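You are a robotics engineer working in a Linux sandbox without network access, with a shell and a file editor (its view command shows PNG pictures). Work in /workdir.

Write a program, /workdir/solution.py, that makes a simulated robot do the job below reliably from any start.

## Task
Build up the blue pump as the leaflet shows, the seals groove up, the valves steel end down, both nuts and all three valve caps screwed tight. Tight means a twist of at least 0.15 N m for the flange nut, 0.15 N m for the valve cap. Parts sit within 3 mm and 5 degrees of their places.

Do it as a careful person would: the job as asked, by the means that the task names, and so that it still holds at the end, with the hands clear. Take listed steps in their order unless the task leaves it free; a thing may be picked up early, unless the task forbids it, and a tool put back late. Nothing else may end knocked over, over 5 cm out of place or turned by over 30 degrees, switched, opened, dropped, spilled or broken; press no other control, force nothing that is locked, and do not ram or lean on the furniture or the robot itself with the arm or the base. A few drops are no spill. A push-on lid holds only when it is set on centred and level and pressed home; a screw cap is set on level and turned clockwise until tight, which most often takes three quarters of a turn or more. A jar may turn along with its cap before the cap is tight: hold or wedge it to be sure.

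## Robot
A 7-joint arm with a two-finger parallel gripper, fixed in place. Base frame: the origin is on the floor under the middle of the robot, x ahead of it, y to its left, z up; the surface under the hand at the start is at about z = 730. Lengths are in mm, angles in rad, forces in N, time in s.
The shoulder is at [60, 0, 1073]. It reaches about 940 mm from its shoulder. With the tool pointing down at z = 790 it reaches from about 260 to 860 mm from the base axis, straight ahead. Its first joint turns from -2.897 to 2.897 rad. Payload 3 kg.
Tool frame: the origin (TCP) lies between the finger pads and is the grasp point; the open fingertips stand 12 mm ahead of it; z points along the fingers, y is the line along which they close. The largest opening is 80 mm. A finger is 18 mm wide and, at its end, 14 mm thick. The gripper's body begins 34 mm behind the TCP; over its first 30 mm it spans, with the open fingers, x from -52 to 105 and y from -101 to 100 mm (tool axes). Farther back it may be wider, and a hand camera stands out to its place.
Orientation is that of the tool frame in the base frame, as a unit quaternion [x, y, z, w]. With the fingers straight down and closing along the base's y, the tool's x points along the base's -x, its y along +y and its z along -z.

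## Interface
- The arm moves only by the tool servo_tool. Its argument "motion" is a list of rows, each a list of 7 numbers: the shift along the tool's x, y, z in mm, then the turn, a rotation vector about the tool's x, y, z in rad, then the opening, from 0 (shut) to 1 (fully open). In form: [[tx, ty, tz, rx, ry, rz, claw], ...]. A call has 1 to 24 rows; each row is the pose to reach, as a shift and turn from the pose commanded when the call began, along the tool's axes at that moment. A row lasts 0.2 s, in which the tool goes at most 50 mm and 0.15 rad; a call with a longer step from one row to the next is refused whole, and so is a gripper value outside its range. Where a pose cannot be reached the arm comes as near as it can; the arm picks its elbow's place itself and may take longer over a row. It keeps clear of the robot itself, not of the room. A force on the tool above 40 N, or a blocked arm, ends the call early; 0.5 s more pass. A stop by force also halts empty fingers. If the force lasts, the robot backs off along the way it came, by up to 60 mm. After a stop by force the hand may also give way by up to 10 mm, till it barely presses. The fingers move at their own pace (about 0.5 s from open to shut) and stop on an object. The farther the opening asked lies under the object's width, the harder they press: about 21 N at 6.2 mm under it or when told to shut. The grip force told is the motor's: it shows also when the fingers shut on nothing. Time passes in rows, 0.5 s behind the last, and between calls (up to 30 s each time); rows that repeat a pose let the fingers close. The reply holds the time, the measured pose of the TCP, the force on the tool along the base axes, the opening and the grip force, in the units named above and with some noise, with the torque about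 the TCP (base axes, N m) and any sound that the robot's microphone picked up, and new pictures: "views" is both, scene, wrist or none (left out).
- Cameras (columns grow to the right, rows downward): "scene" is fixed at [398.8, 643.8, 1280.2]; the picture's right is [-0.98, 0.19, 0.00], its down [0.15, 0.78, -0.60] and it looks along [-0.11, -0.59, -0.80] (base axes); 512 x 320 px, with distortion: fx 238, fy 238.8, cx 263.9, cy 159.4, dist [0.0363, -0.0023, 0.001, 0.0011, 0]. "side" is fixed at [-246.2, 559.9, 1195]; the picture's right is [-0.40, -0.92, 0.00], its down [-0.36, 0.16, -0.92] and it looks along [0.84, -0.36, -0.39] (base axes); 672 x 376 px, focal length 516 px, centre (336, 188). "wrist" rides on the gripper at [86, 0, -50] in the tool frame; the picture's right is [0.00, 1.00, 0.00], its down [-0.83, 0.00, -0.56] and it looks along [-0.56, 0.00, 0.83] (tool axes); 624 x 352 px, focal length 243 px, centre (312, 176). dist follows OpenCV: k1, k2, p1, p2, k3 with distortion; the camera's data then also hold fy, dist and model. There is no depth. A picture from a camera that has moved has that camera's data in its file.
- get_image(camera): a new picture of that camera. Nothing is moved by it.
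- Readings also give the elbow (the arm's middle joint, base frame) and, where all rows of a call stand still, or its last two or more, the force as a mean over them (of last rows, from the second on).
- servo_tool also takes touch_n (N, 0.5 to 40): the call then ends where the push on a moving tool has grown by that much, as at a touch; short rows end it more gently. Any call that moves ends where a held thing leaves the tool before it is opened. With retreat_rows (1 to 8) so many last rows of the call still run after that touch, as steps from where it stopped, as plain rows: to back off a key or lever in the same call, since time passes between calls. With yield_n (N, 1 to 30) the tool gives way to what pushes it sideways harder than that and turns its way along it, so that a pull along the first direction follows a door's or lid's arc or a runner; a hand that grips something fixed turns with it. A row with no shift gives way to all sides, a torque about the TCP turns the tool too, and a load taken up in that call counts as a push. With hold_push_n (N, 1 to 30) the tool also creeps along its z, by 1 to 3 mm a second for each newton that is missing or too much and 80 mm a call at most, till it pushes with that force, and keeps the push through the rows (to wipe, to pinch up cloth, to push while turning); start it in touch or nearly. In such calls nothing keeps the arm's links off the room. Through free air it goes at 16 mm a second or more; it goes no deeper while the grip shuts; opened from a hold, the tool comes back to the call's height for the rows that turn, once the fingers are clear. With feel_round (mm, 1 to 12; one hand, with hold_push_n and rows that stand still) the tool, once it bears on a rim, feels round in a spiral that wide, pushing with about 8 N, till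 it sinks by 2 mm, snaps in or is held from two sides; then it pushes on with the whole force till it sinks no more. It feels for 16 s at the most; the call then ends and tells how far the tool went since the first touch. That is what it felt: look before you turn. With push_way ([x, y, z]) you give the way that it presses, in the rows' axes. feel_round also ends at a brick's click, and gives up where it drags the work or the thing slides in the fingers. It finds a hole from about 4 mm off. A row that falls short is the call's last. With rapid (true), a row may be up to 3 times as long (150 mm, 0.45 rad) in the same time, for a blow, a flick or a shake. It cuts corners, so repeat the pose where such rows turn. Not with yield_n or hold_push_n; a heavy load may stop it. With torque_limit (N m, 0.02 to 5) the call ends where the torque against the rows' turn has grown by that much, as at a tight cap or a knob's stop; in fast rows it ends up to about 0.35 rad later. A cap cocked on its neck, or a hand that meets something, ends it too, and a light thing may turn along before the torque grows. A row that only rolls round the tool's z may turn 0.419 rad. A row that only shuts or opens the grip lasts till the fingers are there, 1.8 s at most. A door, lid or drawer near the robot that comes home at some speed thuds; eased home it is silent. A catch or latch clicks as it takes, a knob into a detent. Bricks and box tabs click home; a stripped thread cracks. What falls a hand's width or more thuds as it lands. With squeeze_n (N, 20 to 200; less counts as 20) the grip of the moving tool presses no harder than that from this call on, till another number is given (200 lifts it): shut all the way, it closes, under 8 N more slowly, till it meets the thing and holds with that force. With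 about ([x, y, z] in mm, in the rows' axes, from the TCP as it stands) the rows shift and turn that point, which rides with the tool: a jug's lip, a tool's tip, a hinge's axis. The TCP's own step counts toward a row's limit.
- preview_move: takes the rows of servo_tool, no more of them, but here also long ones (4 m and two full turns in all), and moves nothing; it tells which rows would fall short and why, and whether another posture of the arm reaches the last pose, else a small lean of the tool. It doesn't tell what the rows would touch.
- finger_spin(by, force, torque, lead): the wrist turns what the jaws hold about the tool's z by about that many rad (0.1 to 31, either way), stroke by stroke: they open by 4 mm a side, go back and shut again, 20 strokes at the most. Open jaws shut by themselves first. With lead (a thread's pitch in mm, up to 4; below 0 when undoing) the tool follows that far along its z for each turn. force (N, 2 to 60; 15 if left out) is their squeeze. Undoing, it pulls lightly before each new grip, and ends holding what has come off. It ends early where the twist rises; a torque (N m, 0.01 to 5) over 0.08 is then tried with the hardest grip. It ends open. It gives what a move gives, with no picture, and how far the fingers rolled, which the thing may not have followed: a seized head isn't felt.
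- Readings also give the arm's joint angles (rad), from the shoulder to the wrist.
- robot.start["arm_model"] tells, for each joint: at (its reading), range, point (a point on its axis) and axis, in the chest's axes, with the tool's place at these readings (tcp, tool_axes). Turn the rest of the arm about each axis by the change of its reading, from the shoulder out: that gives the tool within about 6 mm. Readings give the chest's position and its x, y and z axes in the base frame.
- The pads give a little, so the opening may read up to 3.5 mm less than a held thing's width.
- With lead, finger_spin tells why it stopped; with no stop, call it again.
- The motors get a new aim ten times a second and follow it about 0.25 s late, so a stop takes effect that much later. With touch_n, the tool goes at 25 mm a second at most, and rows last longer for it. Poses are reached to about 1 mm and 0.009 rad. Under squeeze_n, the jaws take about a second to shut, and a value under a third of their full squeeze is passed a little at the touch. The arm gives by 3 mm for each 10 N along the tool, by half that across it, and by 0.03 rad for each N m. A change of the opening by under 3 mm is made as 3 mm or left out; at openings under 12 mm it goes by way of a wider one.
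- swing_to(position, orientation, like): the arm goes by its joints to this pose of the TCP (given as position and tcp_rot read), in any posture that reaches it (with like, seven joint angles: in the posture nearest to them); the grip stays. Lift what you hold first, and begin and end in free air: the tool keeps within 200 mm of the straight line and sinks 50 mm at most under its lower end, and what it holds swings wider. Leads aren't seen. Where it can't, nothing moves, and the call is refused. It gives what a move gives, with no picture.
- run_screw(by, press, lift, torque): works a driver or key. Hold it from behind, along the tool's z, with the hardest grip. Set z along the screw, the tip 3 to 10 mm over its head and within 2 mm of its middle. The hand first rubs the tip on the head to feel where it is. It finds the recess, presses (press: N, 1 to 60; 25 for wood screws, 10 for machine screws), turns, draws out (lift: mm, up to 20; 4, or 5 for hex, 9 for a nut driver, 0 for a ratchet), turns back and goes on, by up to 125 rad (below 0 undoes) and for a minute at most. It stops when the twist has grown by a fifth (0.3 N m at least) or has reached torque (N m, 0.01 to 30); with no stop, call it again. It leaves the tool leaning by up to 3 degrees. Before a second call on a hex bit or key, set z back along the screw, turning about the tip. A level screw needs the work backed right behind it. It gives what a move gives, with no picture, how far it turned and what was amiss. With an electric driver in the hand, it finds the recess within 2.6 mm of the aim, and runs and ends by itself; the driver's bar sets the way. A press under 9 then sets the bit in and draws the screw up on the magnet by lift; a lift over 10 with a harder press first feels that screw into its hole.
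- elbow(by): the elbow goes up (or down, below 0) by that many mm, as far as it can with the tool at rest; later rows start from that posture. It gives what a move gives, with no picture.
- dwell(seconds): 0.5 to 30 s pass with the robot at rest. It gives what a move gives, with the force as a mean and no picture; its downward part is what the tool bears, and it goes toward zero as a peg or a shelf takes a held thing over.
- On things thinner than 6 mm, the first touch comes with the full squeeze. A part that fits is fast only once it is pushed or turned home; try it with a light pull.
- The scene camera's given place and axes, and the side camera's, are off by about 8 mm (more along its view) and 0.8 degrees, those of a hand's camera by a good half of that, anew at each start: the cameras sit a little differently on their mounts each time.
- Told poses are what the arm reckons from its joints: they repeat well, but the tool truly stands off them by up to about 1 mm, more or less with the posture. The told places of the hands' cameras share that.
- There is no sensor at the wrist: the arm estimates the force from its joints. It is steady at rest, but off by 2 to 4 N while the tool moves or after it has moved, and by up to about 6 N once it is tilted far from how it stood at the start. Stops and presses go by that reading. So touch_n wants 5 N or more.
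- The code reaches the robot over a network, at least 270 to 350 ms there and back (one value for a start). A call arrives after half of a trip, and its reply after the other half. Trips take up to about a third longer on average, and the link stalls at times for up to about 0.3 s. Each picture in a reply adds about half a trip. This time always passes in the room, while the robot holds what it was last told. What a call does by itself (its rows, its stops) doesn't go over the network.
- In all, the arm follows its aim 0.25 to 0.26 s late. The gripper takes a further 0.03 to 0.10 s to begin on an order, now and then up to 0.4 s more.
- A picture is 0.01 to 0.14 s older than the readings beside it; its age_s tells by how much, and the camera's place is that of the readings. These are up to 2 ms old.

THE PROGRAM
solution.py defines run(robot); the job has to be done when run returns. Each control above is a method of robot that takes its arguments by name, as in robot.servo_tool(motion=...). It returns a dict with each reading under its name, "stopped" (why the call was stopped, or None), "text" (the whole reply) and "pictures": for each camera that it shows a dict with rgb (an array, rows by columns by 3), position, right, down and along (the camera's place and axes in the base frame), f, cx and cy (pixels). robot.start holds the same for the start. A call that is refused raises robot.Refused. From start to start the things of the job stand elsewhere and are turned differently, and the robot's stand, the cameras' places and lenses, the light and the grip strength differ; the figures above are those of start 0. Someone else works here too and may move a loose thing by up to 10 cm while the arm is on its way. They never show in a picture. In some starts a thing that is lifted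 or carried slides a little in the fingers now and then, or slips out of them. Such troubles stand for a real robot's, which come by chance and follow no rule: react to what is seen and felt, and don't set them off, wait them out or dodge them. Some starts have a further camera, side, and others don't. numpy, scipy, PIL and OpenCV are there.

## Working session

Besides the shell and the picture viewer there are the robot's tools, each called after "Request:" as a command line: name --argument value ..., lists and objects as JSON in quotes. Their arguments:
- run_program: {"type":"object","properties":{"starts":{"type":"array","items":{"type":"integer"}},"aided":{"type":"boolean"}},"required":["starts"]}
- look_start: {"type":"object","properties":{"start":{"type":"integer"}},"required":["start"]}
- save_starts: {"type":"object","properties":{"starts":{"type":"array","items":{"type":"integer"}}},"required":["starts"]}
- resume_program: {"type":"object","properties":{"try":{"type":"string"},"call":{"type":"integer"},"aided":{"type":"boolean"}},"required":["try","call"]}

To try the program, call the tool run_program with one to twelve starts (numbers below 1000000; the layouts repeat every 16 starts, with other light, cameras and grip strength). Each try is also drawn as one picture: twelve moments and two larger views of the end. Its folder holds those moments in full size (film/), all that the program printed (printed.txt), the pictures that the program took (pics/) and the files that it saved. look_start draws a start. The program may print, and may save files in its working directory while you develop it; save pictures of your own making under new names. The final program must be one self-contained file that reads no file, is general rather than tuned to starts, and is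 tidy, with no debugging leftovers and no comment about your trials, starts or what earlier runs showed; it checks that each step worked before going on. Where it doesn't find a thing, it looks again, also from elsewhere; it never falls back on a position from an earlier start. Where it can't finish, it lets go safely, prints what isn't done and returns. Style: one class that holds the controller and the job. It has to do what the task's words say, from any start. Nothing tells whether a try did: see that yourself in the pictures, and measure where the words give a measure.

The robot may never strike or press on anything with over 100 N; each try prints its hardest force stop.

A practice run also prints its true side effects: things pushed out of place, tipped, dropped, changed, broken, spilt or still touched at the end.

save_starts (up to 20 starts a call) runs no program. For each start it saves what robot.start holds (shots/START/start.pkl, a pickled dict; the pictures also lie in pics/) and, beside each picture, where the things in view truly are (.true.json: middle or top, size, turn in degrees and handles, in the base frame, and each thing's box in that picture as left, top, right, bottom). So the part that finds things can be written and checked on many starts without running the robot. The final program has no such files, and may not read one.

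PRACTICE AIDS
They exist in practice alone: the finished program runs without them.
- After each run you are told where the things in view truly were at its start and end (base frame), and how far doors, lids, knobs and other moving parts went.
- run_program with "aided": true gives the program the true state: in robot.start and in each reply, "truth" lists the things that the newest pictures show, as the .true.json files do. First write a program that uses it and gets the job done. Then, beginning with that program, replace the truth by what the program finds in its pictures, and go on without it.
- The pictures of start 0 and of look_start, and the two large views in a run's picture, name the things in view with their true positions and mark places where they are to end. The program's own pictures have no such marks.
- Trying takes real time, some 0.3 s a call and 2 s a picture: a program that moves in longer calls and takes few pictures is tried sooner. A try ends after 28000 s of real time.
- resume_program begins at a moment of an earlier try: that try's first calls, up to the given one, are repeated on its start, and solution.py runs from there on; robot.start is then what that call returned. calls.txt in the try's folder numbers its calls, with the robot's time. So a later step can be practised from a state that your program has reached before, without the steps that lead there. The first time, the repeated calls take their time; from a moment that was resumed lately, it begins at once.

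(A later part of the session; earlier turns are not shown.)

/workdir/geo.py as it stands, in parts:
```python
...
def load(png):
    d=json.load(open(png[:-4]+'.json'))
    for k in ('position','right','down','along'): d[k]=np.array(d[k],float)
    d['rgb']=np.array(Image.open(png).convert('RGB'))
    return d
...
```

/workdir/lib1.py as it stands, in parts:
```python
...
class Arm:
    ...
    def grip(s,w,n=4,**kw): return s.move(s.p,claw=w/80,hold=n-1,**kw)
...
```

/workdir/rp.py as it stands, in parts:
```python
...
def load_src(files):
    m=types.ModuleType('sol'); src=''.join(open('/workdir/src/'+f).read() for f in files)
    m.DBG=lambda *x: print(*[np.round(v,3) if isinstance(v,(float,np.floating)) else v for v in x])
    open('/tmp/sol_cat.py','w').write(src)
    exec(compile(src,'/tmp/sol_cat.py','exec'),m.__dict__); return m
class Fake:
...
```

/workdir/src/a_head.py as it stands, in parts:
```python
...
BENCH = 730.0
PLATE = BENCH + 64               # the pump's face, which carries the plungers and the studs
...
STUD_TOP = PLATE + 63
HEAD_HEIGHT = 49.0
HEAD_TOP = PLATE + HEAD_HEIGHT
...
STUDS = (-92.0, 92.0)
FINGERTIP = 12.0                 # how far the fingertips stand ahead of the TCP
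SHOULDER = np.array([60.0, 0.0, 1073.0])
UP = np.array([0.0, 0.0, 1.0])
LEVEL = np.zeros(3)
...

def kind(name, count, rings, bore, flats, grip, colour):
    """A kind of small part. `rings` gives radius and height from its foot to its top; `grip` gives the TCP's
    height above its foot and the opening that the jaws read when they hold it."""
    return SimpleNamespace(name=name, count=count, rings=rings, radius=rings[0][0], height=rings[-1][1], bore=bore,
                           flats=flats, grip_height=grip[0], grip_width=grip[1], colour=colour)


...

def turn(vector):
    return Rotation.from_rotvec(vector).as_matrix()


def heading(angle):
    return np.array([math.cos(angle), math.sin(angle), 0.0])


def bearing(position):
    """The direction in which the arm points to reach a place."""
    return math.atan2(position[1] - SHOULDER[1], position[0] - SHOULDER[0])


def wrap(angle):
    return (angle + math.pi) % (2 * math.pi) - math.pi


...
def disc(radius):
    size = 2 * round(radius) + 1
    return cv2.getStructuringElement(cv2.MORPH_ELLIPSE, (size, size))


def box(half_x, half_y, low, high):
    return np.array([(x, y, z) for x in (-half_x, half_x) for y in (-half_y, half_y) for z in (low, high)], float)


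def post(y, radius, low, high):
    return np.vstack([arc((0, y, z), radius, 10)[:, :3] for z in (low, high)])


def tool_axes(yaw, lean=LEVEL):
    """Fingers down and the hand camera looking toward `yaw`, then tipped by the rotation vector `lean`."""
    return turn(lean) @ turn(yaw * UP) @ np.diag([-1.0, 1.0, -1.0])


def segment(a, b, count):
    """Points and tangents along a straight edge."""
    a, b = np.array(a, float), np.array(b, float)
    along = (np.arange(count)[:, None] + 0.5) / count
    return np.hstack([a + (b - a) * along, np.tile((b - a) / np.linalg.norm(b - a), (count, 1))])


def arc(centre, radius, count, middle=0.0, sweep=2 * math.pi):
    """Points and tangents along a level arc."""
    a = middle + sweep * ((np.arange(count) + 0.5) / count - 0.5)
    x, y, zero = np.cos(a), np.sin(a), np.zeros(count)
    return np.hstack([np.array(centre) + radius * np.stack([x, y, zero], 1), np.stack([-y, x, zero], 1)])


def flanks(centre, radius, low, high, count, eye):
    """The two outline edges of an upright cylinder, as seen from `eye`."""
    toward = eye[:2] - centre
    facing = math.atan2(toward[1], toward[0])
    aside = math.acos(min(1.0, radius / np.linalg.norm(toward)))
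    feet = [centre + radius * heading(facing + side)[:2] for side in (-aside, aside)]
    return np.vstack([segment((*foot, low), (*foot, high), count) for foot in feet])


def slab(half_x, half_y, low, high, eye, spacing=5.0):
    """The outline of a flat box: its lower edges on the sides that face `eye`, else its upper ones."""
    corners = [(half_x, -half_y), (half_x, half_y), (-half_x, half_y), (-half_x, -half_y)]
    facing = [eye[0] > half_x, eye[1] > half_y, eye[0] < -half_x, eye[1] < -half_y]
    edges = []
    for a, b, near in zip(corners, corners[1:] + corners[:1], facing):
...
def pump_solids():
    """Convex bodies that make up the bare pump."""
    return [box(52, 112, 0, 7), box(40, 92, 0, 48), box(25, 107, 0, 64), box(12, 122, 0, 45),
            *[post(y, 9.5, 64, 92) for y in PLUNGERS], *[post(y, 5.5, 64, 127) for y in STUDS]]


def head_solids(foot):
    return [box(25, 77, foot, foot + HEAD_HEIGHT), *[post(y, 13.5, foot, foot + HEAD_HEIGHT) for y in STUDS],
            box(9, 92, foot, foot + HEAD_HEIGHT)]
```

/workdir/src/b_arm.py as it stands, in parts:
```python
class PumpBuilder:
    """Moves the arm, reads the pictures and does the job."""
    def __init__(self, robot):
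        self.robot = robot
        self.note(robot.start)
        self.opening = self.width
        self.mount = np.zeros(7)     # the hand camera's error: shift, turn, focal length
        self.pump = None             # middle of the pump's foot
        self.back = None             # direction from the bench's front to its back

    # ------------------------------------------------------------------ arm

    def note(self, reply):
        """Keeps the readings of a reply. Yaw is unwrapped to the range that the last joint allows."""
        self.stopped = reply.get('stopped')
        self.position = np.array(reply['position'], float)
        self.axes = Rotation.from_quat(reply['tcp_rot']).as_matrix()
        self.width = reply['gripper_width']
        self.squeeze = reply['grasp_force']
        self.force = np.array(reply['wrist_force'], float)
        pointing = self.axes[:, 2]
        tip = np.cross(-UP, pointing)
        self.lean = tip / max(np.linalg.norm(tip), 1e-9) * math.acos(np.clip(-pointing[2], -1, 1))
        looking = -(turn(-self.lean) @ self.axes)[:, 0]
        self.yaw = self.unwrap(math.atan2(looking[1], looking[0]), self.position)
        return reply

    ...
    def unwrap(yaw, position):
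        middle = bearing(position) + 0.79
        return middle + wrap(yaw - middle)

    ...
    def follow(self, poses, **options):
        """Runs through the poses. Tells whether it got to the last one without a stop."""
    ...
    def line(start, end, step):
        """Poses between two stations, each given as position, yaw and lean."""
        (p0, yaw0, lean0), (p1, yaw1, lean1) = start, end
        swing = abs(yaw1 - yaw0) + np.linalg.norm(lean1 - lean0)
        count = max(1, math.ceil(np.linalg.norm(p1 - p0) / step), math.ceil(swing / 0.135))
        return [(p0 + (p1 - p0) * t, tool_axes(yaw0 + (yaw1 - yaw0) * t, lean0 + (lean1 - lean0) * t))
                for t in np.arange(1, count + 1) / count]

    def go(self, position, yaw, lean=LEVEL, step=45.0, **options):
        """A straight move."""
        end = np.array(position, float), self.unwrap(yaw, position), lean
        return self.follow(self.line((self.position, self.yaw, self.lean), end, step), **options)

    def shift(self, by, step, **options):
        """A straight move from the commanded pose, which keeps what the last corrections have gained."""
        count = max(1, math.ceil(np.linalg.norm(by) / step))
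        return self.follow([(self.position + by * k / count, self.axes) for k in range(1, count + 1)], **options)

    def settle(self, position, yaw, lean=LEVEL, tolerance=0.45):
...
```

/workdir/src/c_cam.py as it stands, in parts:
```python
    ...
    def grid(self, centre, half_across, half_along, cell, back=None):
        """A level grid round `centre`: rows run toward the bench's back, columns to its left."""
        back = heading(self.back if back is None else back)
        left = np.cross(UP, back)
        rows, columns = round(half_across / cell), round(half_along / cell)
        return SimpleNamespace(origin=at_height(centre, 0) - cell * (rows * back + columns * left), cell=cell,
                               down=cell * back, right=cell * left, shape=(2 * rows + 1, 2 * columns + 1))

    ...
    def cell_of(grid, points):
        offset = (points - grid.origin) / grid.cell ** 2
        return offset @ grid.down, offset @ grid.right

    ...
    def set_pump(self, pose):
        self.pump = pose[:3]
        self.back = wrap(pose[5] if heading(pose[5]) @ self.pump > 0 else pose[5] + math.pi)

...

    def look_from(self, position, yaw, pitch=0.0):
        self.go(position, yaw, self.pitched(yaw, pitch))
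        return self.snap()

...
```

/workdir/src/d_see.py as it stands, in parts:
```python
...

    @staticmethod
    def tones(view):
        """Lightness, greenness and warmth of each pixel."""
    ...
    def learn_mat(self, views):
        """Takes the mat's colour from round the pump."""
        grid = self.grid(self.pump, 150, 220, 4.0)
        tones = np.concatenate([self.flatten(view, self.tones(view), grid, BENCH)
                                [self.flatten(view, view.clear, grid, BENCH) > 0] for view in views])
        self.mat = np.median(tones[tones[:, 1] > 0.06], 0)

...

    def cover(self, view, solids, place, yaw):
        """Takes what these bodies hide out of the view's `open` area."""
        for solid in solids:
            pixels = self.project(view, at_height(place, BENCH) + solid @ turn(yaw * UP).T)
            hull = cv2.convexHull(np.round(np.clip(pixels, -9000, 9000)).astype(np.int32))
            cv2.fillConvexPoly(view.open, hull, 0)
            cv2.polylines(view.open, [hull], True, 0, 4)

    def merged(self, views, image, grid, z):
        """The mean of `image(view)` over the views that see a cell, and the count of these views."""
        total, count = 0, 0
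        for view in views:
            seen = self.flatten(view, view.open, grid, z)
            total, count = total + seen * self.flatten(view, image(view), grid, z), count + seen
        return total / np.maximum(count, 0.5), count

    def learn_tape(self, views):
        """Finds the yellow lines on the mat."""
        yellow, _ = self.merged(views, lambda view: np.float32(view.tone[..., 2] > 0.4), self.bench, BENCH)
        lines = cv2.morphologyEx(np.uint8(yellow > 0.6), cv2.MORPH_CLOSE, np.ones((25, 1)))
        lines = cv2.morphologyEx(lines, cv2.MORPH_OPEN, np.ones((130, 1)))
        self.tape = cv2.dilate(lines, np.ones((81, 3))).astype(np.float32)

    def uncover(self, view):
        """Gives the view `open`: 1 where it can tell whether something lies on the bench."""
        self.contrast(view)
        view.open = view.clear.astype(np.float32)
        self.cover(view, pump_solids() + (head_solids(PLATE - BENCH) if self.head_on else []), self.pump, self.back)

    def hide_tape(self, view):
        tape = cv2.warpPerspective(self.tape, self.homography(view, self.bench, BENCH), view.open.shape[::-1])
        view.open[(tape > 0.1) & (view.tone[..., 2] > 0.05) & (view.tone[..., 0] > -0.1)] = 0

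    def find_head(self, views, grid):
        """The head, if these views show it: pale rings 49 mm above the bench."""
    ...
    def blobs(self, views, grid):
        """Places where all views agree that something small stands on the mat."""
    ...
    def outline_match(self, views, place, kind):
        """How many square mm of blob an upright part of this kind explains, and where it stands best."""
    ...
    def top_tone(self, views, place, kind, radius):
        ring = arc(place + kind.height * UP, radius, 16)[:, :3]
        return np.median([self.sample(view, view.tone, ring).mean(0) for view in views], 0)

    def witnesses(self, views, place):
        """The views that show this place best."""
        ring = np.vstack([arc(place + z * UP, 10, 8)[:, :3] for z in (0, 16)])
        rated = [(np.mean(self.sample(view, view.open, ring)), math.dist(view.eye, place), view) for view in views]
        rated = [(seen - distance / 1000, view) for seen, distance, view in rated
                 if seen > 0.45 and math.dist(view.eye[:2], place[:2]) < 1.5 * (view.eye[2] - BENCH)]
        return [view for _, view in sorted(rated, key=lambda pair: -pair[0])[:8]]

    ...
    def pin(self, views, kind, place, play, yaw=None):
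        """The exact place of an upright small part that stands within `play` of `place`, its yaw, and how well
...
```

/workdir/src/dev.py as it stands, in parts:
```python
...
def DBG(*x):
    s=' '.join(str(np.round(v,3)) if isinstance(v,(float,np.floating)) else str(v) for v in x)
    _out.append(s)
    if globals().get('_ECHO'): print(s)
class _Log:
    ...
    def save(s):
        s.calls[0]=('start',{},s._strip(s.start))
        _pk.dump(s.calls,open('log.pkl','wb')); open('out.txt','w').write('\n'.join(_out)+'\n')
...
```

```bash
cd /workdir && python3 - <<'EOF'
s=open('src/a_head.py').read()
old=s[s.index("def kind(name"):s.index("def turn(vector)")]
new='''def kind_of_part(name, rings, bore, flats, grip, looks):
    """`rings` gives radius and height from the foot to the top. `grip` gives the TCP's height above the foot and
    the opening that the jaws read when they hold it. `looks` gives, against the mat, the ranges of the lightness
    and the warmth of its rim and of the lightness of its middle."""
    return SimpleNamespace(name=name, rings=rings, radius=rings[0][0], height=rings[-1][1], bore=bore, flats=flats,
                           grip_height=grip[0], grip_width=grip[1], looks=np.array(looks))


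DOWEL = kind_of_part('dowel', ((7.5, 0), (7.5, 12)), 5.3, 0, (14, 14), ((-0.7, 0.4), (-0.1, 0.4), (-3, -0.5)))
RETAINER = kind_of_part('retainer', ((16, 0), (16, 10)), 9.3, 0, (14, 31), ((-0.3, 2), (0.2, 2), (-3, -0.2)))
SEAL = kind_of_part('seal', ((14, 0), (14, 8)), 9.25, 0, (13.5, 26), ((-3, -0.7), (-0.1, 0.4), (-3, -0.2)))
NUT = kind_of_part('nut', ((12, 0), (12, 2.5), (9, 14)), 5, 17, (17, 16.2), ((-0.2, 0.7), (-0.1, 0.2), (-3, -0.5)))
VALVE = kind_of_part('valve', ((8, 0), (7.6, 24)), 0, 0, (27, 14.6), ((0.55, 2), (0.15, 0.55), (0.5, 2)))
CAP = kind_of_part('cap', ((13, 0), (13, 19)), 0, 24, (20, 23.2), ((-0.3, 2), (0.6, 2), (-0.3, 2)))
HEAD = kind_of_part('head', ((27, 0), (27, HEAD_HEIGHT)), 0, 0, (41, 47.2), ())
JET = kind_of_part('stray jet', ((7, 0), (9, 7), (9, 13), (6, 20)), 0, 0, (0, 0), ((-0.3, 2), (0.6, 2), (-0.5, 2)))
UNKNOWN = kind_of_part('unknown thing', ((17, 0), (17, 26)), 0, 0, (0, 0), ())


'''
s=s.replace(old,new)
old=s[s.index("def tool_axes("):s.index("def segment(")]
new='''def tool_axes(yaw, lean=LEVEL):
    """Fingers down and the hand camera looking toward `yaw`; `lean` rolls and pitches the hand from there."""
    return turn(yaw * UP) @ turn(lean) @ np.diag([-1.0, 1.0, -1.0])


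def pitched(angle):
    """The lean that lifts the hand camera and tips its view down, toward the vertical."""
    return np.array([0.0, angle, 0.0])


def in_reach(position, axes):
    """Whether the arm gets to this pose without being stretched out."""
    last_joint = position - 207 * axes[:, 2] - SHOULDER
    axial = last_joint @ axes[:, 2]
    return math.hypot(math.sqrt(last_joint @ last_joint - axial ** 2) - 88, axial) < 704


def hand_points(opening):
    """Points on the fingers, the gripper's body, its camera and the wrist, in the tool frame."""
    def sheet(xs, ys, zs, spacing=6):
        spans = [np.linspace(*span, 1 + math.ceil((span[1] - span[0]) / spacing)) for span in (xs, ys, zs)]
        return np.stack(np.meshgrid(*spans), -1).reshape(-1, 3)

    finger = np.vstack([sheet((-9, 9), (opening / 2, opening / 2 + thick), (z, z), 5)
                        for thick, z in ((14, 12), (18, 2), (22, -8), (26, -18))])
    return np.vstack([
        finger, finger * [1, -1, 1], sheet((-22, 22), (-102, 102), (-34, -34)),
        sheet((-32, 32), (-102, 102), (-45, -45), 8), sheet((-32, 32), (-102, 102), (-115, -80), 35),
        sheet((-52, -30), (-15, 15), (-43, -43)), sheet((76, 110), (-15, 15), (-45, -45)),
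        sheet((-52, 110), (-15, 15), (-84, -72), 15), *[arc((0, 0, z), 50, 16)[:, :3] for z in (-120, -170, -220)]])


'''
s=s.replace(old,new)
s=s.replace("FINGERTIP = 12.0 ","TRAVEL = STUD_TOP + 48           # the TCP's height on the way, clear of the studs\nFINGERTIP = 12.0 ")
open('src/a_head.py','w').write(s)

s=open('src/b_arm.py').read()
s=s.replace("""        self.back = None             # direction from the bench's front to its back
""","""        self.back = None             # direction from the bench's front to its back
        self.mat = None              # colour of the mat
        self.bench = None            # grid over the bench, for the three maps that follow
        self.tape = None             # where the yellow lines run
        self.bare = None             # where nothing big stands on the mat
        self.fixed = None            # how tall the big things are
        self.things = []             # the loose things on the bench
        self.surveys = 0
        self.held = None
        self.head_on = False
""")
s=s.replace("        self.stopped = reply.get('stopped')\n","        self.stopped = reply.get('stopped') or ('out of reach' if 'out of reach' in reply.get('text', '') else '')\n")
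s=s.replace("""        self.lean = tip / max(np.linalg.norm(tip), 1e-9) * math.acos(np.clip(-pointing[2], -1, 1))
        looking = -(turn(-self.lean) @ self.axes)[:, 0]
        self.yaw = self.unwrap(math.atan2(looking[1], looking[0]), self.position)
""","""        tip *= math.acos(np.clip(-pointing[2], -1, 1)) / max(np.linalg.norm(tip), 1e-9)
        looking = -(turn(-tip) @ self.axes)[:, 0]
        self.yaw = self.unwrap(math.atan2(looking[1], looking[0]), self.position)
        self.lean = tip @ turn(self.yaw * UP)
""")
s=s.replace("""    def shift(self, by, step, **options):
        \"\"\"A straight move from the commanded pose, which keeps what the last corrections have gained.\"\"\"
        count = max(1, math.ceil(np.linalg.norm(by) / step))
        return self.follow([(self.position + by * k / count, self.axes) for k in range(1, count + 1)], **options)
""","""    def to_height(self, z, step, **options):
        \"\"\"Straight up or down from the commanded pose, which keeps what the last corrections have gained.\"\"\"
        by = (z - self.position[2]) * UP
        count = max(1, math.ceil(abs(by[2]) / step))
        return self.follow([(self.position + by * k / count, self.axes) for k in range(1, count + 1)], **options)
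""")
open('src/b_arm.py','w').write(s)

s=open('src/c_cam.py').read()
old=s[s.index("    @staticmethod\n    def pitched"):s.index("    def look_from")]
s=s.replace(old,'').replace("self.go(position, yaw, self.pitched(yaw, pitch))","self.go(position, min(yaw, yaw + 3.0 - (self.unwrap(yaw, position) - bearing(position))), pitched(pitch))")
s=s.replace("""        self.go(position, min(yaw, yaw + 3.0 - (self.unwrap(yaw, position) - bearing(position))), pitched(pitch))
""","""        twist = np.clip(self.unwrap(yaw, position) - bearing(position), -1.8, 2.85)
        self.go(position, bearing(position) + twist, pitched(pitch))
""")
open('src/c_cam.py','w').write(s)
EOF
cat >> src/d_see.py <<'EOF'

    def identify(self, views, place):
        """What stands at this place, going by its outline, its edges and its colours."""
        thing = SimpleNamespace(kind=UNKNOWN, place=place, yaw=0.0, score=1.35)
        views = self.witnesses(views, place)
        matches = [(*self.outline_match(views, place, kind), kind)
                   for kind in (DOWEL, RETAINER, SEAL, NUT, VALVE, CAP, JET)] if views else []
        most = max([gain for gain, _, _ in matches] + [100])
        for gain, spot, kind in matches:
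            if gain < 0.75 * most:
                continue
            spot, yaw, _, share = self.pin(views[:4], kind, spot, 3) if kind is not JET else (spot, 0, 0, 0.55)
            rim = self.top_tone(views, spot, kind, (kind.rings[-1][0] + kind.bore) / 2)
            looks = np.array([rim[0], rim[2], self.top_tone(views, spot, kind, 2)[0]])
            score = gain / most + share - 2 * abs(looks - np.clip(looks, *kind.looks.T)).sum()
            if score > thing.score:
                thing = SimpleNamespace(kind=kind, place=spot, yaw=yaw, score=score)
        return thing

    def map_bench(self, views):
        """Maps the big things round the work: a wall, leaflets that lean back, and low things at the side."""
        solid, count = self.merged(views, lambda view: view.solid, self.bench, BENCH + 3)
        across, along = [(np.arange(size) - size // 2) * self.bench.cell for size in self.bench.shape]
        taken = np.uint8(np.where(count > 0.5, solid > 0.5, across[:, None] > 150))
        big = taken * cv2.dilate(cv2.morphologyEx(taken, cv2.MORPH_OPEN, disc(10)), disc(6))
        heights = np.float32(100 * big)
        rising = 0
        for row in np.flatnonzero(across > 100):
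            heights[row] = rising = big[row] * (rising + 1.9 * self.bench.cell)
        heights[(across < 0) & (big[:, abs(along) < 200].mean(1) > 0.85)] = 0
        heights[:, big[abs(across + 50) < 150].mean(0) > 0.95] = 1000
        self.fixed, self.bare = heights, 1 - big

    def read_bench(self, views):
        """Lists the loose things that these views show and maps the rest."""
        for view in views:
            self.uncover(view)
        if self.tape is None:
            self.learn_tape(views)
        head = None if self.head_on else self.find_head(views, self.bench)
        for view in views:
            self.hide_tape(view)
            if head:
                self.cover(view, head_solids(0), head.place, head.yaw)
        self.map_bench(views)
        self.things = [self.identify(views, place) for place in self.blobs(views, self.bench)] + [head] * bool(head)
        DBG('things', [(t.kind.name, t.place[:2].round(1).tolist(), round(getattr(t, 'score', 0), 2)) for t in self.things])
EOF
cat > src/e_plan.py <<'EOF'

    # ------------------------------------------------------------- planning

    def height_map(self, without=None):
        """How tall everything on the bench is."""
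        bodies = [(solid, self.pump, self.back) for solid in self.built_solids()]
        for thing in self.things:
            if thing is not without:
                solids = head_solids(0) if thing.kind is HEAD else [post(0, thing.kind.radius + 1, 0, thing.kind.height)]
                bodies += [(solid, thing.place, thing.yaw) for solid in solids]
        heights = np.zeros_like(self.fixed)
        for solid, place, yaw in sorted(bodies, key=lambda body: body[0][:, 2].max()):
            cells = np.stack(self.cell_of(self.bench, place + solid @ turn(yaw * UP).T)[::-1], 1)
            cv2.fillConvexPoly(heights, cv2.convexHull(np.int32(np.round(cells))), solid[:, 2].max())
        return np.maximum(heights, self.fixed)

    def grown(self, heights, margin):
        wider = cv2.dilate(heights, disc(margin / self.bench.cell))
        return wider + (wider > 0) * min(0.7 * margin, 6)

    def clears(self, heights, position, axes, points):
        points = position + points @ axes.T
        cells = np.clip(np.round(self.cell_of(self.bench, points)).astype(int).T, 0, np.array(heights.shape) - 1)
        return np.all(points[:, 2] - BENCH > heights[tuple(cells.T)])

    def choose(self, poses, opening, without=None):
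        """The best of these poses, each given as position, yaw, lean and cost. None if all of them hit something."""
        heights, points = self.height_map(without), hand_points(opening)
        rooms = [(worth, self.grown(heights, margin))
                 for margin, worth in ((2, 0), (4, 4), (6, 7), (8, 9), (12, 11), (18, 12))]
        best = None
        for position, yaw, lean, cost in poses:
            axes, twist = tool_axes(yaw, lean), abs(self.unwrap(yaw, position) - bearing(position) - 0.79)
            if twist > 2.62 or not in_reach(position, axes):
                continue
            for worth, room in rooms:
                if not self.clears(room, position, axes, points):
                    break
                merit = worth - cost - 0.5 * twist - 4 * max(0, twist - 2)
                if best is None or merit > best.merit:
                    best = SimpleNamespace(position=position, yaw=yaw, lean=lean, opening=opening, merit=merit, worth=worth)
        return best

    def plan_grip(self, thing):
        """How to take a thing: with the hand upright if there is room and reach for that, else leaning."""
        kind = thing.kind
        if kind is HEAD:
            poses = [(thing.place + (kind.grip_height + higher) * UP, thing.yaw + side, np.array([roll, 0, 0]),
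                      0.4 * higher + 30 * abs(roll))
                     for side in (-math.pi / 2, math.pi / 2) for higher in (0, 3, 6)
                     for roll in (0, -0.09, 0.09, -0.17, 0.17)]
        else:
            poses = [(thing.place + (kind.grip_height + 9 * abs(pitch)) * UP, thing.yaw + turned, pitched(pitch),
                      (4 + 8 * abs(pitch)) * bool(pitch) + 2 * abs(wrap(6 * turned)) * bool(kind.flats))
                     for turned in np.radians(np.arange(0, 360, 5)) for pitch in (0, -0.2, 0.2, -0.35, 0.35, -0.5, 0.5)]
        return self.choose(poses, 2 * kind.radius + 12, thing)
EOF
python3 - <<'EOF'
s=open('/workdir/src/d_see.py').read()
s=s.replace("        self.cover(view, pump_solids() + (head_solids(PLATE - BENCH) if self.head_on else []), self.pump, self.back)\n","        self.cover(view, self.built_solids(), self.pump, self.back)\n")
s=s.replace("    def cover(self,","""    def built_solids(self):
        \"\"\"The pump as far as it is built.\"\"\"
        on_top = head_solids(PLATE - BENCH) + [box(14, 105, HEAD_TOP - BENCH, STUD_TOP - BENCH)]
        return pump_solids() + (on_top if self.head_on else [])

    def cover(self,""")
open('/workdir/src/d_see.py','w').write(s)
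EOF
cat > t14.py <<'EOF'
from rp import *
import time
S=load_src(['a_head.py','b_arm.py','c_cam.py','d_see.py','e_plan.py']); S.DBG=lambda *a:None
D=pickle.load(open('v/ds.pkl','rb'))
NM={'hollow dowel':'dowel','seal retainer':'retainer','cup seal':'seal','flange nut':'nut','cage valve':'valve','valve cap':'cap','alloy pump head':'head'}
ims=[]
for s in list(D):
    d=D.pop(s); t=time.time()
    job=S.PumpBuilder(Fake(d['run'])); job.set_pump(d['pose']); job.mount=d['mount']
    V=d['views'][1:7]+d['views'][15:]
    job.learn_mat(V[:6]); job.bench=job.grid(job.pump,350,440,2.0)
    job.read_bench(V); t=time.time()-t
    T=[(NM[x['name']],np.array(x['centre'])) for x in d['truth']]
    bad=[];errs=[]
    for n,c in T:
        th=min(job.things,key=lambda x:np.hypot(*(x.place-c)[:2])); errs.append(np.hypot(*(th.place-c)[:2]))
        if th.kind.name!=n: bad.append((n,th.kind.name))
    cnt=''.join(str(sum(x.kind is k for x in job.things)) for k in (S.DOWEL,S.RETAINER,S.SEAL,S.HEAD,S.NUT,S.VALVE,S.CAP,S.JET,S.UNKNOWN))
    low=min(x.score for x in job.things if x.kind not in (S.HEAD,S.UNKNOWN,S.JET))
    im=cv2.cvtColor((255*np.sqrt(np.clip(job.height_map()/300,0,1))).astype(np.uint8),cv2.COLOR_GRAY2RGB)
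    odd=[]
    for k in (S.DOWEL,S.RETAINER,S.SEAL,S.HEAD,S.NUT,S.VALVE,S.CAP):
        while any(x.kind is k for x in job.things):
            P=[(job.plan_grip(x),x) for x in job.things if x.kind is k]
            g,x=max(P,key=lambda p:p[0].merit if p[0] else -99)
            job.things=[y for y in job.things if y is not x]
            r,c=job.cell_of(job.bench,x.place)
            if not g: odd.append((k.name,None)); cv2.circle(im,(int(c),int(r)),11,(255,0,0),2); continue
            if g.lean.any() or g.worth<7: odd.append((k.name,g.worth,g.lean[:2].tolist(),round(g.position[2])))
            r2,c2=job.cell_of(job.bench,x.place-50*S.heading(g.yaw)); cv2.line(im,(int(c),int(r)),(int(c2),int(r2)),(255,255,0) if g.lean.any() else (0,255,0))
        if k is S.HEAD: job.head_on=True
    ims.append(im[::-1,::-1])
    print(s,cnt,bad,'maxerr',round(max(errs),1),'low',round(low,2),round(t,1),'s',odd)
Image.fromarray(np.vstack([np.hstack(ims[i:i+4]) for i in (0,4,8,12)])).save('v/m.png')
EOF
python3 t14.py
```

```text
0 233123321 [] maxerr 2.3 low 1.69 2.3 s [('retainer', 11, [0.0, 0.2], 746), ('seal', 11, [0.0, 0.2], 745), ('valve', 12, [0.0, 0.5], 762), ('cap', 7, [0.0, 0.2], 752)]
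1 233123321 [] maxerr 1.4 low 1.67 2.5 s [('seal', 11, [0.0, 0.35], 747), ('head', 9, [-0.17, 0.0], 777), ('nut', 11, [0.0, -0.2], 749), ('nut', 7, [0.0, 0.35], 750), ('cap', 9, [0.0, 0.2], 752)]
2 233123322 [] maxerr 2.1 low 1.52 2.4 s [('retainer', 4, [0.0, 0.0], 744), ('retainer', 4, [0.0, 0.5], 748), ('retainer', 0, [0.0, -0.5], 748), ('head', 9, [-0.17, 0.0], 771), ('nut', 4, [0.0, 0.0], 747), ('nut', 11, [0.0, -0.5], 752)]
3 233123321 [] maxerr 1.1 low 1.58 2.5 s [('dowel', 11, [0.0, 0.5], 748), ('seal', 11, [0.0, -0.35], 747), ('head', 4, [0, 0], 771), ('cap', 9, [0.0, 0.35], 753)]
4 233123320 [] maxerr 1.6 low 1.57 2.5 s [('retainer', 12, [0.0, -0.35], 747), ('seal', 12, [0.0, 0.35], 747), ('head', None), ('valve', 12, [0.0, 0.2], 759), ('cap', 4, [0.0, 0.0], 750), ('cap', 0, [0.0, -0.2], 752)]
5 233123320 [] maxerr 2.2 low 1.52 2.5 s [('dowel', 11, [0.0, -0.2], 746), ('dowel', 4, [0.0, 0.0], 744), ('retainer', 9, [0.0, -0.35], 747), ('seal', 11, [0.0, -0.2], 745), ('head', 0, [-0.17, 0.0], 771), ('cap', 9, [0.0, 0.5], 754)]
6 233123322 [] maxerr 1.3 low 1.58 2.5 s [('retainer', 12, [0.0, 0.2], 746), ('retainer', 11, [0.0, 0.5], 748), ('seal', 12, [0.0, -0.2], 745), ('cap', 12, [0.0, -0.35], 753)]
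7 233123321 [] maxerr 1.3 low 1.56 2.6 s [('valve', 11, [0.0, -0.2], 759)]
8 233123322 [] maxerr 1.3 low 1.53 2.6 s [('dowel', 11, [0.0, 0.2], 746), ('seal', 7, [0.0, 0.2], 745), ('seal', 9, [0.0, 0.5], 748), ('seal', None), ('nut', 4, [0.0, 0.0], 747), ('cap', 9, [0.0, -0.35], 753), ('cap', 9, [0.0, 0.5], 754)]
9 233123320 [] maxerr 1.8 low 1.61 2.4 s [('retainer', 11, [0.0, 0.5], 748), ('retainer', None), ('cap', 11, [0.0, -0.35], 753)]
10 233123320 [] maxerr 1.2 low 1.64 2.6 s [('retainer', 11, [0.0, 0.2], 746), ('retainer', 9, [0.0, -0.2], 746), ('head', 4, [-0.17, 0.0], 777), ('nut', None)]
11 2331233210 [] maxerr 1.1 low 1.71 2.4 s [('seal', 11, [0.0, -0.5], 748), ('head', None), ('cap', 11, [0.0, -0.5], 754)]
12 233123322 [] maxerr 1.2 low 1.58 2.6 s [('retainer', 0, [0.0, 0.0], 744), ('head', 0, [0.09, 0.0], 771), ('nut', 9, [0.0, 0.2], 749), ('cap', 12, [0.0, -0.5], 754)]
13 233123323 [] maxerr 1.6 low 1.75 2.4 s [('dowel', None), ('cap', 12, [0.0, -0.35], 753)]
14 233123320 [] maxerr 2.1 low 1.58 2.5 s [('seal', 11, [0.0, 0.35], 747), ('nut', 7, [0.0, -0.5], 752), ('cap', 9, [0.0, -0.35], 753)]
15 233123321 [] maxerr 1.6 low 1.64 2.3 s [('dowel', 11, [0.0, 0.35], 747), ('dowel', None), ('retainer', 7, [0.0, 0.35], 747)]
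```

View /workdir/v/m.png

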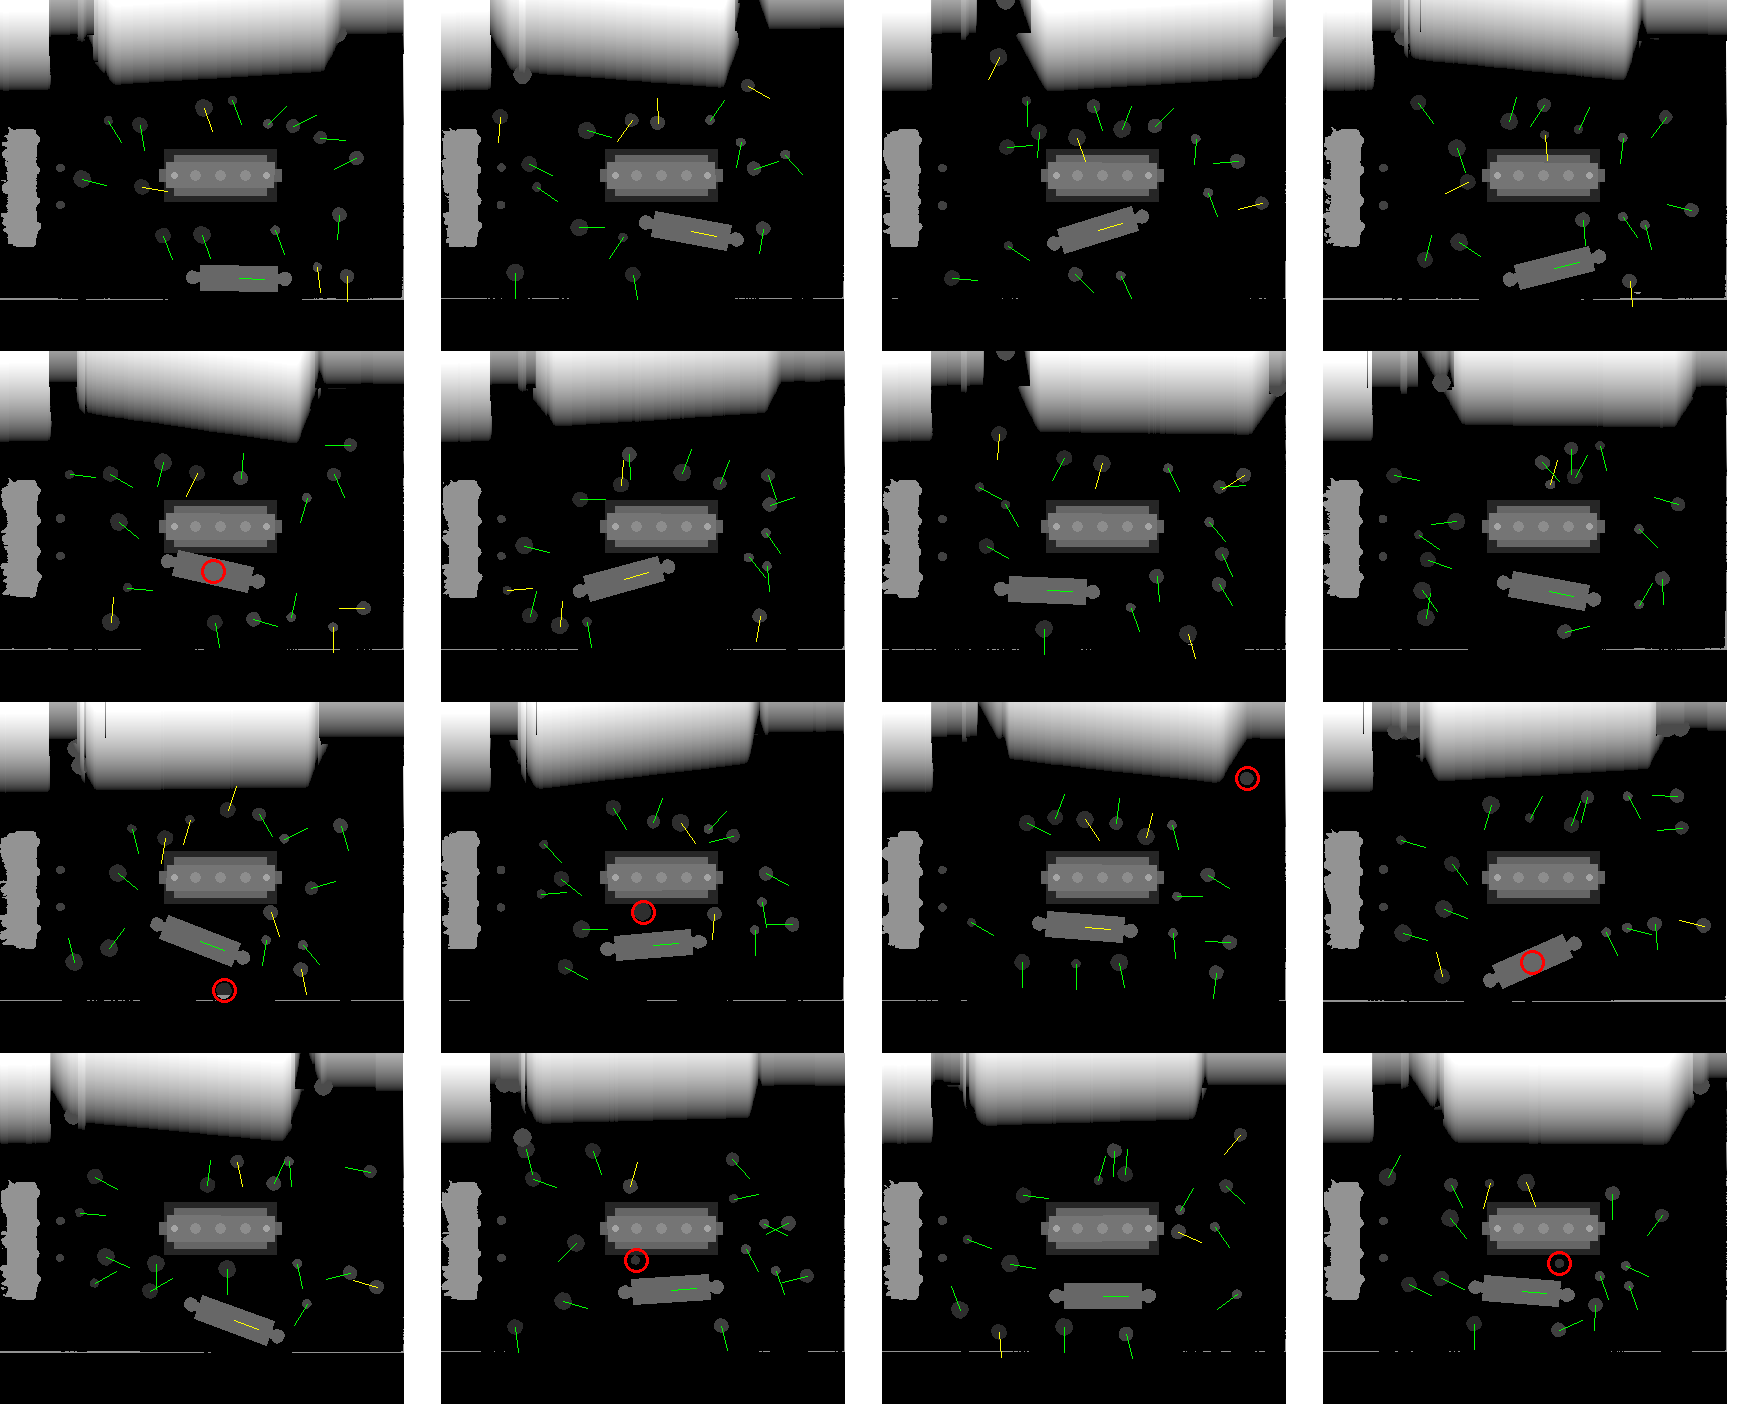

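```bash
cd /workdir && python3 - <<'EOF'
s=open('src/d_see.py').read()
s=s.replace("solid > 0.5, across[:, None] > 150","solid > 0.8, across[:, None] > 150").replace("disc(10)), disc(6))","disc(10)), disc(4))")
s=s.replace("        heights[(across < 0) & (big[:, abs(along) < 200].mean(1) > 0.85)] = 0\n","""        off_the_bench = (across < 0) & (big[:, abs(along) < 200].mean(1) > 0.8)
        heights[across < across[off_the_bench].max(initial=-999) + 14] = 0
""")
open('src/d_see.py','w').write(s)
s=open('src/e_plan.py').read()
s=s.replace("((2, 0), (4, 4), (6, 7), (8, 9), (12, 11), (18, 12))","((2, 0), (4, 6), (6, 8.5), (8, 10), (12, 11.5), (18, 12))")
s=s.replace("def height_map(self, without=None):","def height_map(self, without=()):").replace("if thing is not without:","if not any(thing is other for other in without):").replace("opening, without=None):","opening, without=()):")
old=s[s.index("    def plan_grip"):]
new='''    def plan_grip(self, thing, without=()):
        """How to take a thing: with the hand upright if there is room and reach for that, else leaning."""
        kind = thing.kind
        opening = kind.grip_width + 13
        if kind is HEAD:
            return self.choose([(thing.place + (kind.grip_height + higher) * UP, thing.yaw + side,
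                                 np.array([roll, 0, 0]), 0.4 * higher + 25 * abs(roll) + 4 * (abs(roll) > 0.2))
                                for side in (-math.pi / 2, math.pi / 2) for higher in (0, 3, 6)
                                for roll in (0, -0.09, 0.09, -0.17, 0.17, -0.26, 0.26)], opening, [thing, *without])
        opening += 3 * bool(kind.flats)
        poses = []
        for roll in (0, -0.12, 0.12, -0.24, 0.24):
            for pitch in (0, -0.2, 0.2, -0.35, 0.35, -0.5, 0.5):
                lean = np.array([roll, pitch, 0])
                dip = (hand_points(opening) @ tool_axes(0, lean).T)[:, 2].min()
                height = max(kind.grip_height, 1.5 - dip)
                if height - FINGERTIP * math.cos(pitch) + abs(roll) * kind.radius < kind.height - 2.5:
                    poses += [(thing.place + height * UP, thing.yaw + turned, lean,
                               5 * lean.any() + 6 * abs(pitch) + 25 * abs(roll)
                               + 2 * abs(wrap(6 * turned)) * bool(kind.flats))
                              for turned in np.radians(np.arange(0, 360, 5))]
        return self.choose(poses, opening, [thing, *without])
'''
s=s.replace(old,new)
s=s.replace("            if twist > 2.62 or not in_reach(position, axes):\n","            if twist > 2.62 or best and 12 - cost < best.merit or not in_reach(position, axes):\n")
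s=s.replace("        for position, yaw, lean, cost in poses:\n","        for position, yaw, lean, cost in sorted(poses, key=lambda pose: pose[3]):\n")
open('src/e_plan.py','w').write(s)
s=open('t14.py').read().replace("g.worth<7","g.worth<6").replace("g.lean[:2].tolist(),round(g.position[2]))","*g.lean[:2].tolist(),round(g.position[2]))").replace("print(s,cnt,bad,'maxerr',round(max(errs),1),'low',round(low,2),round(t,1),'s',odd)","print(s,bad,str(odd).replace(\"'\",'').replace(', ',' '))")
open('t14.py','w').write(s)
EOF
time python3 t14.py
```

```text
0 [] [(seal 11.5 0.0 0.2 745)]
1 [] [(head 10 -0.17 0.0 777) (nut 0 0 0 747) (cap 6 0.0 0.2 750)]
2 [] [(retainer None) (retainer None) (head 10 -0.17 0.0 771) (nut 11.5 0.0 -0.5 747)]
3 [] [(dowel 11.5 0.0 0.5 746) (seal 11.5 0.0 -0.35 746)]
4 [] [(head 0 -0.17 0.0 777)]
5 [] [(head 10 -0.26 0.0 771)]
6 [] [(retainer 12 0.0 0.2 745) (seal 12 0.0 -0.2 745) (cap 11.5 0.12 0.0 750)]
7 [] [(valve 11.5 0.0 -0.2 757)]
8 [] [(dowel 11.5 0.0 0.2 745) (seal 8.5 0.0 0.2 745) (seal 6 0.0 0.2 745) (cap 6 0.0 -0.2 750)]
9 [] [(retainer 10 0.0 0.35 746) (retainer None) (cap 10 0.0 -0.2 750)]
10 [] [(retainer 11.5 0.0 0.2 745) (retainer 10 0.0 -0.2 745) (head 10 -0.26 0.0 771) (nut None)]
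11 [] [(cap 11.5 0.0 -0.5 750)]
12 [] [(retainer 0 0 0 744) (nut 10 0.0 0.2 747) (cap 12 0.0 -0.5 750)]
13 [] [(dowel None)]
14 [] [(nut 8.5 0.12 -0.5 750) (cap 10 0.0 -0.35 750)]
15 [] [(dowel 11.5 0.0 0.35 746) (dowel None) (retainer 6 0.0 0.35 746)]
real	1m8.494s
user	1m9.226s
sys	0m1.171s
```

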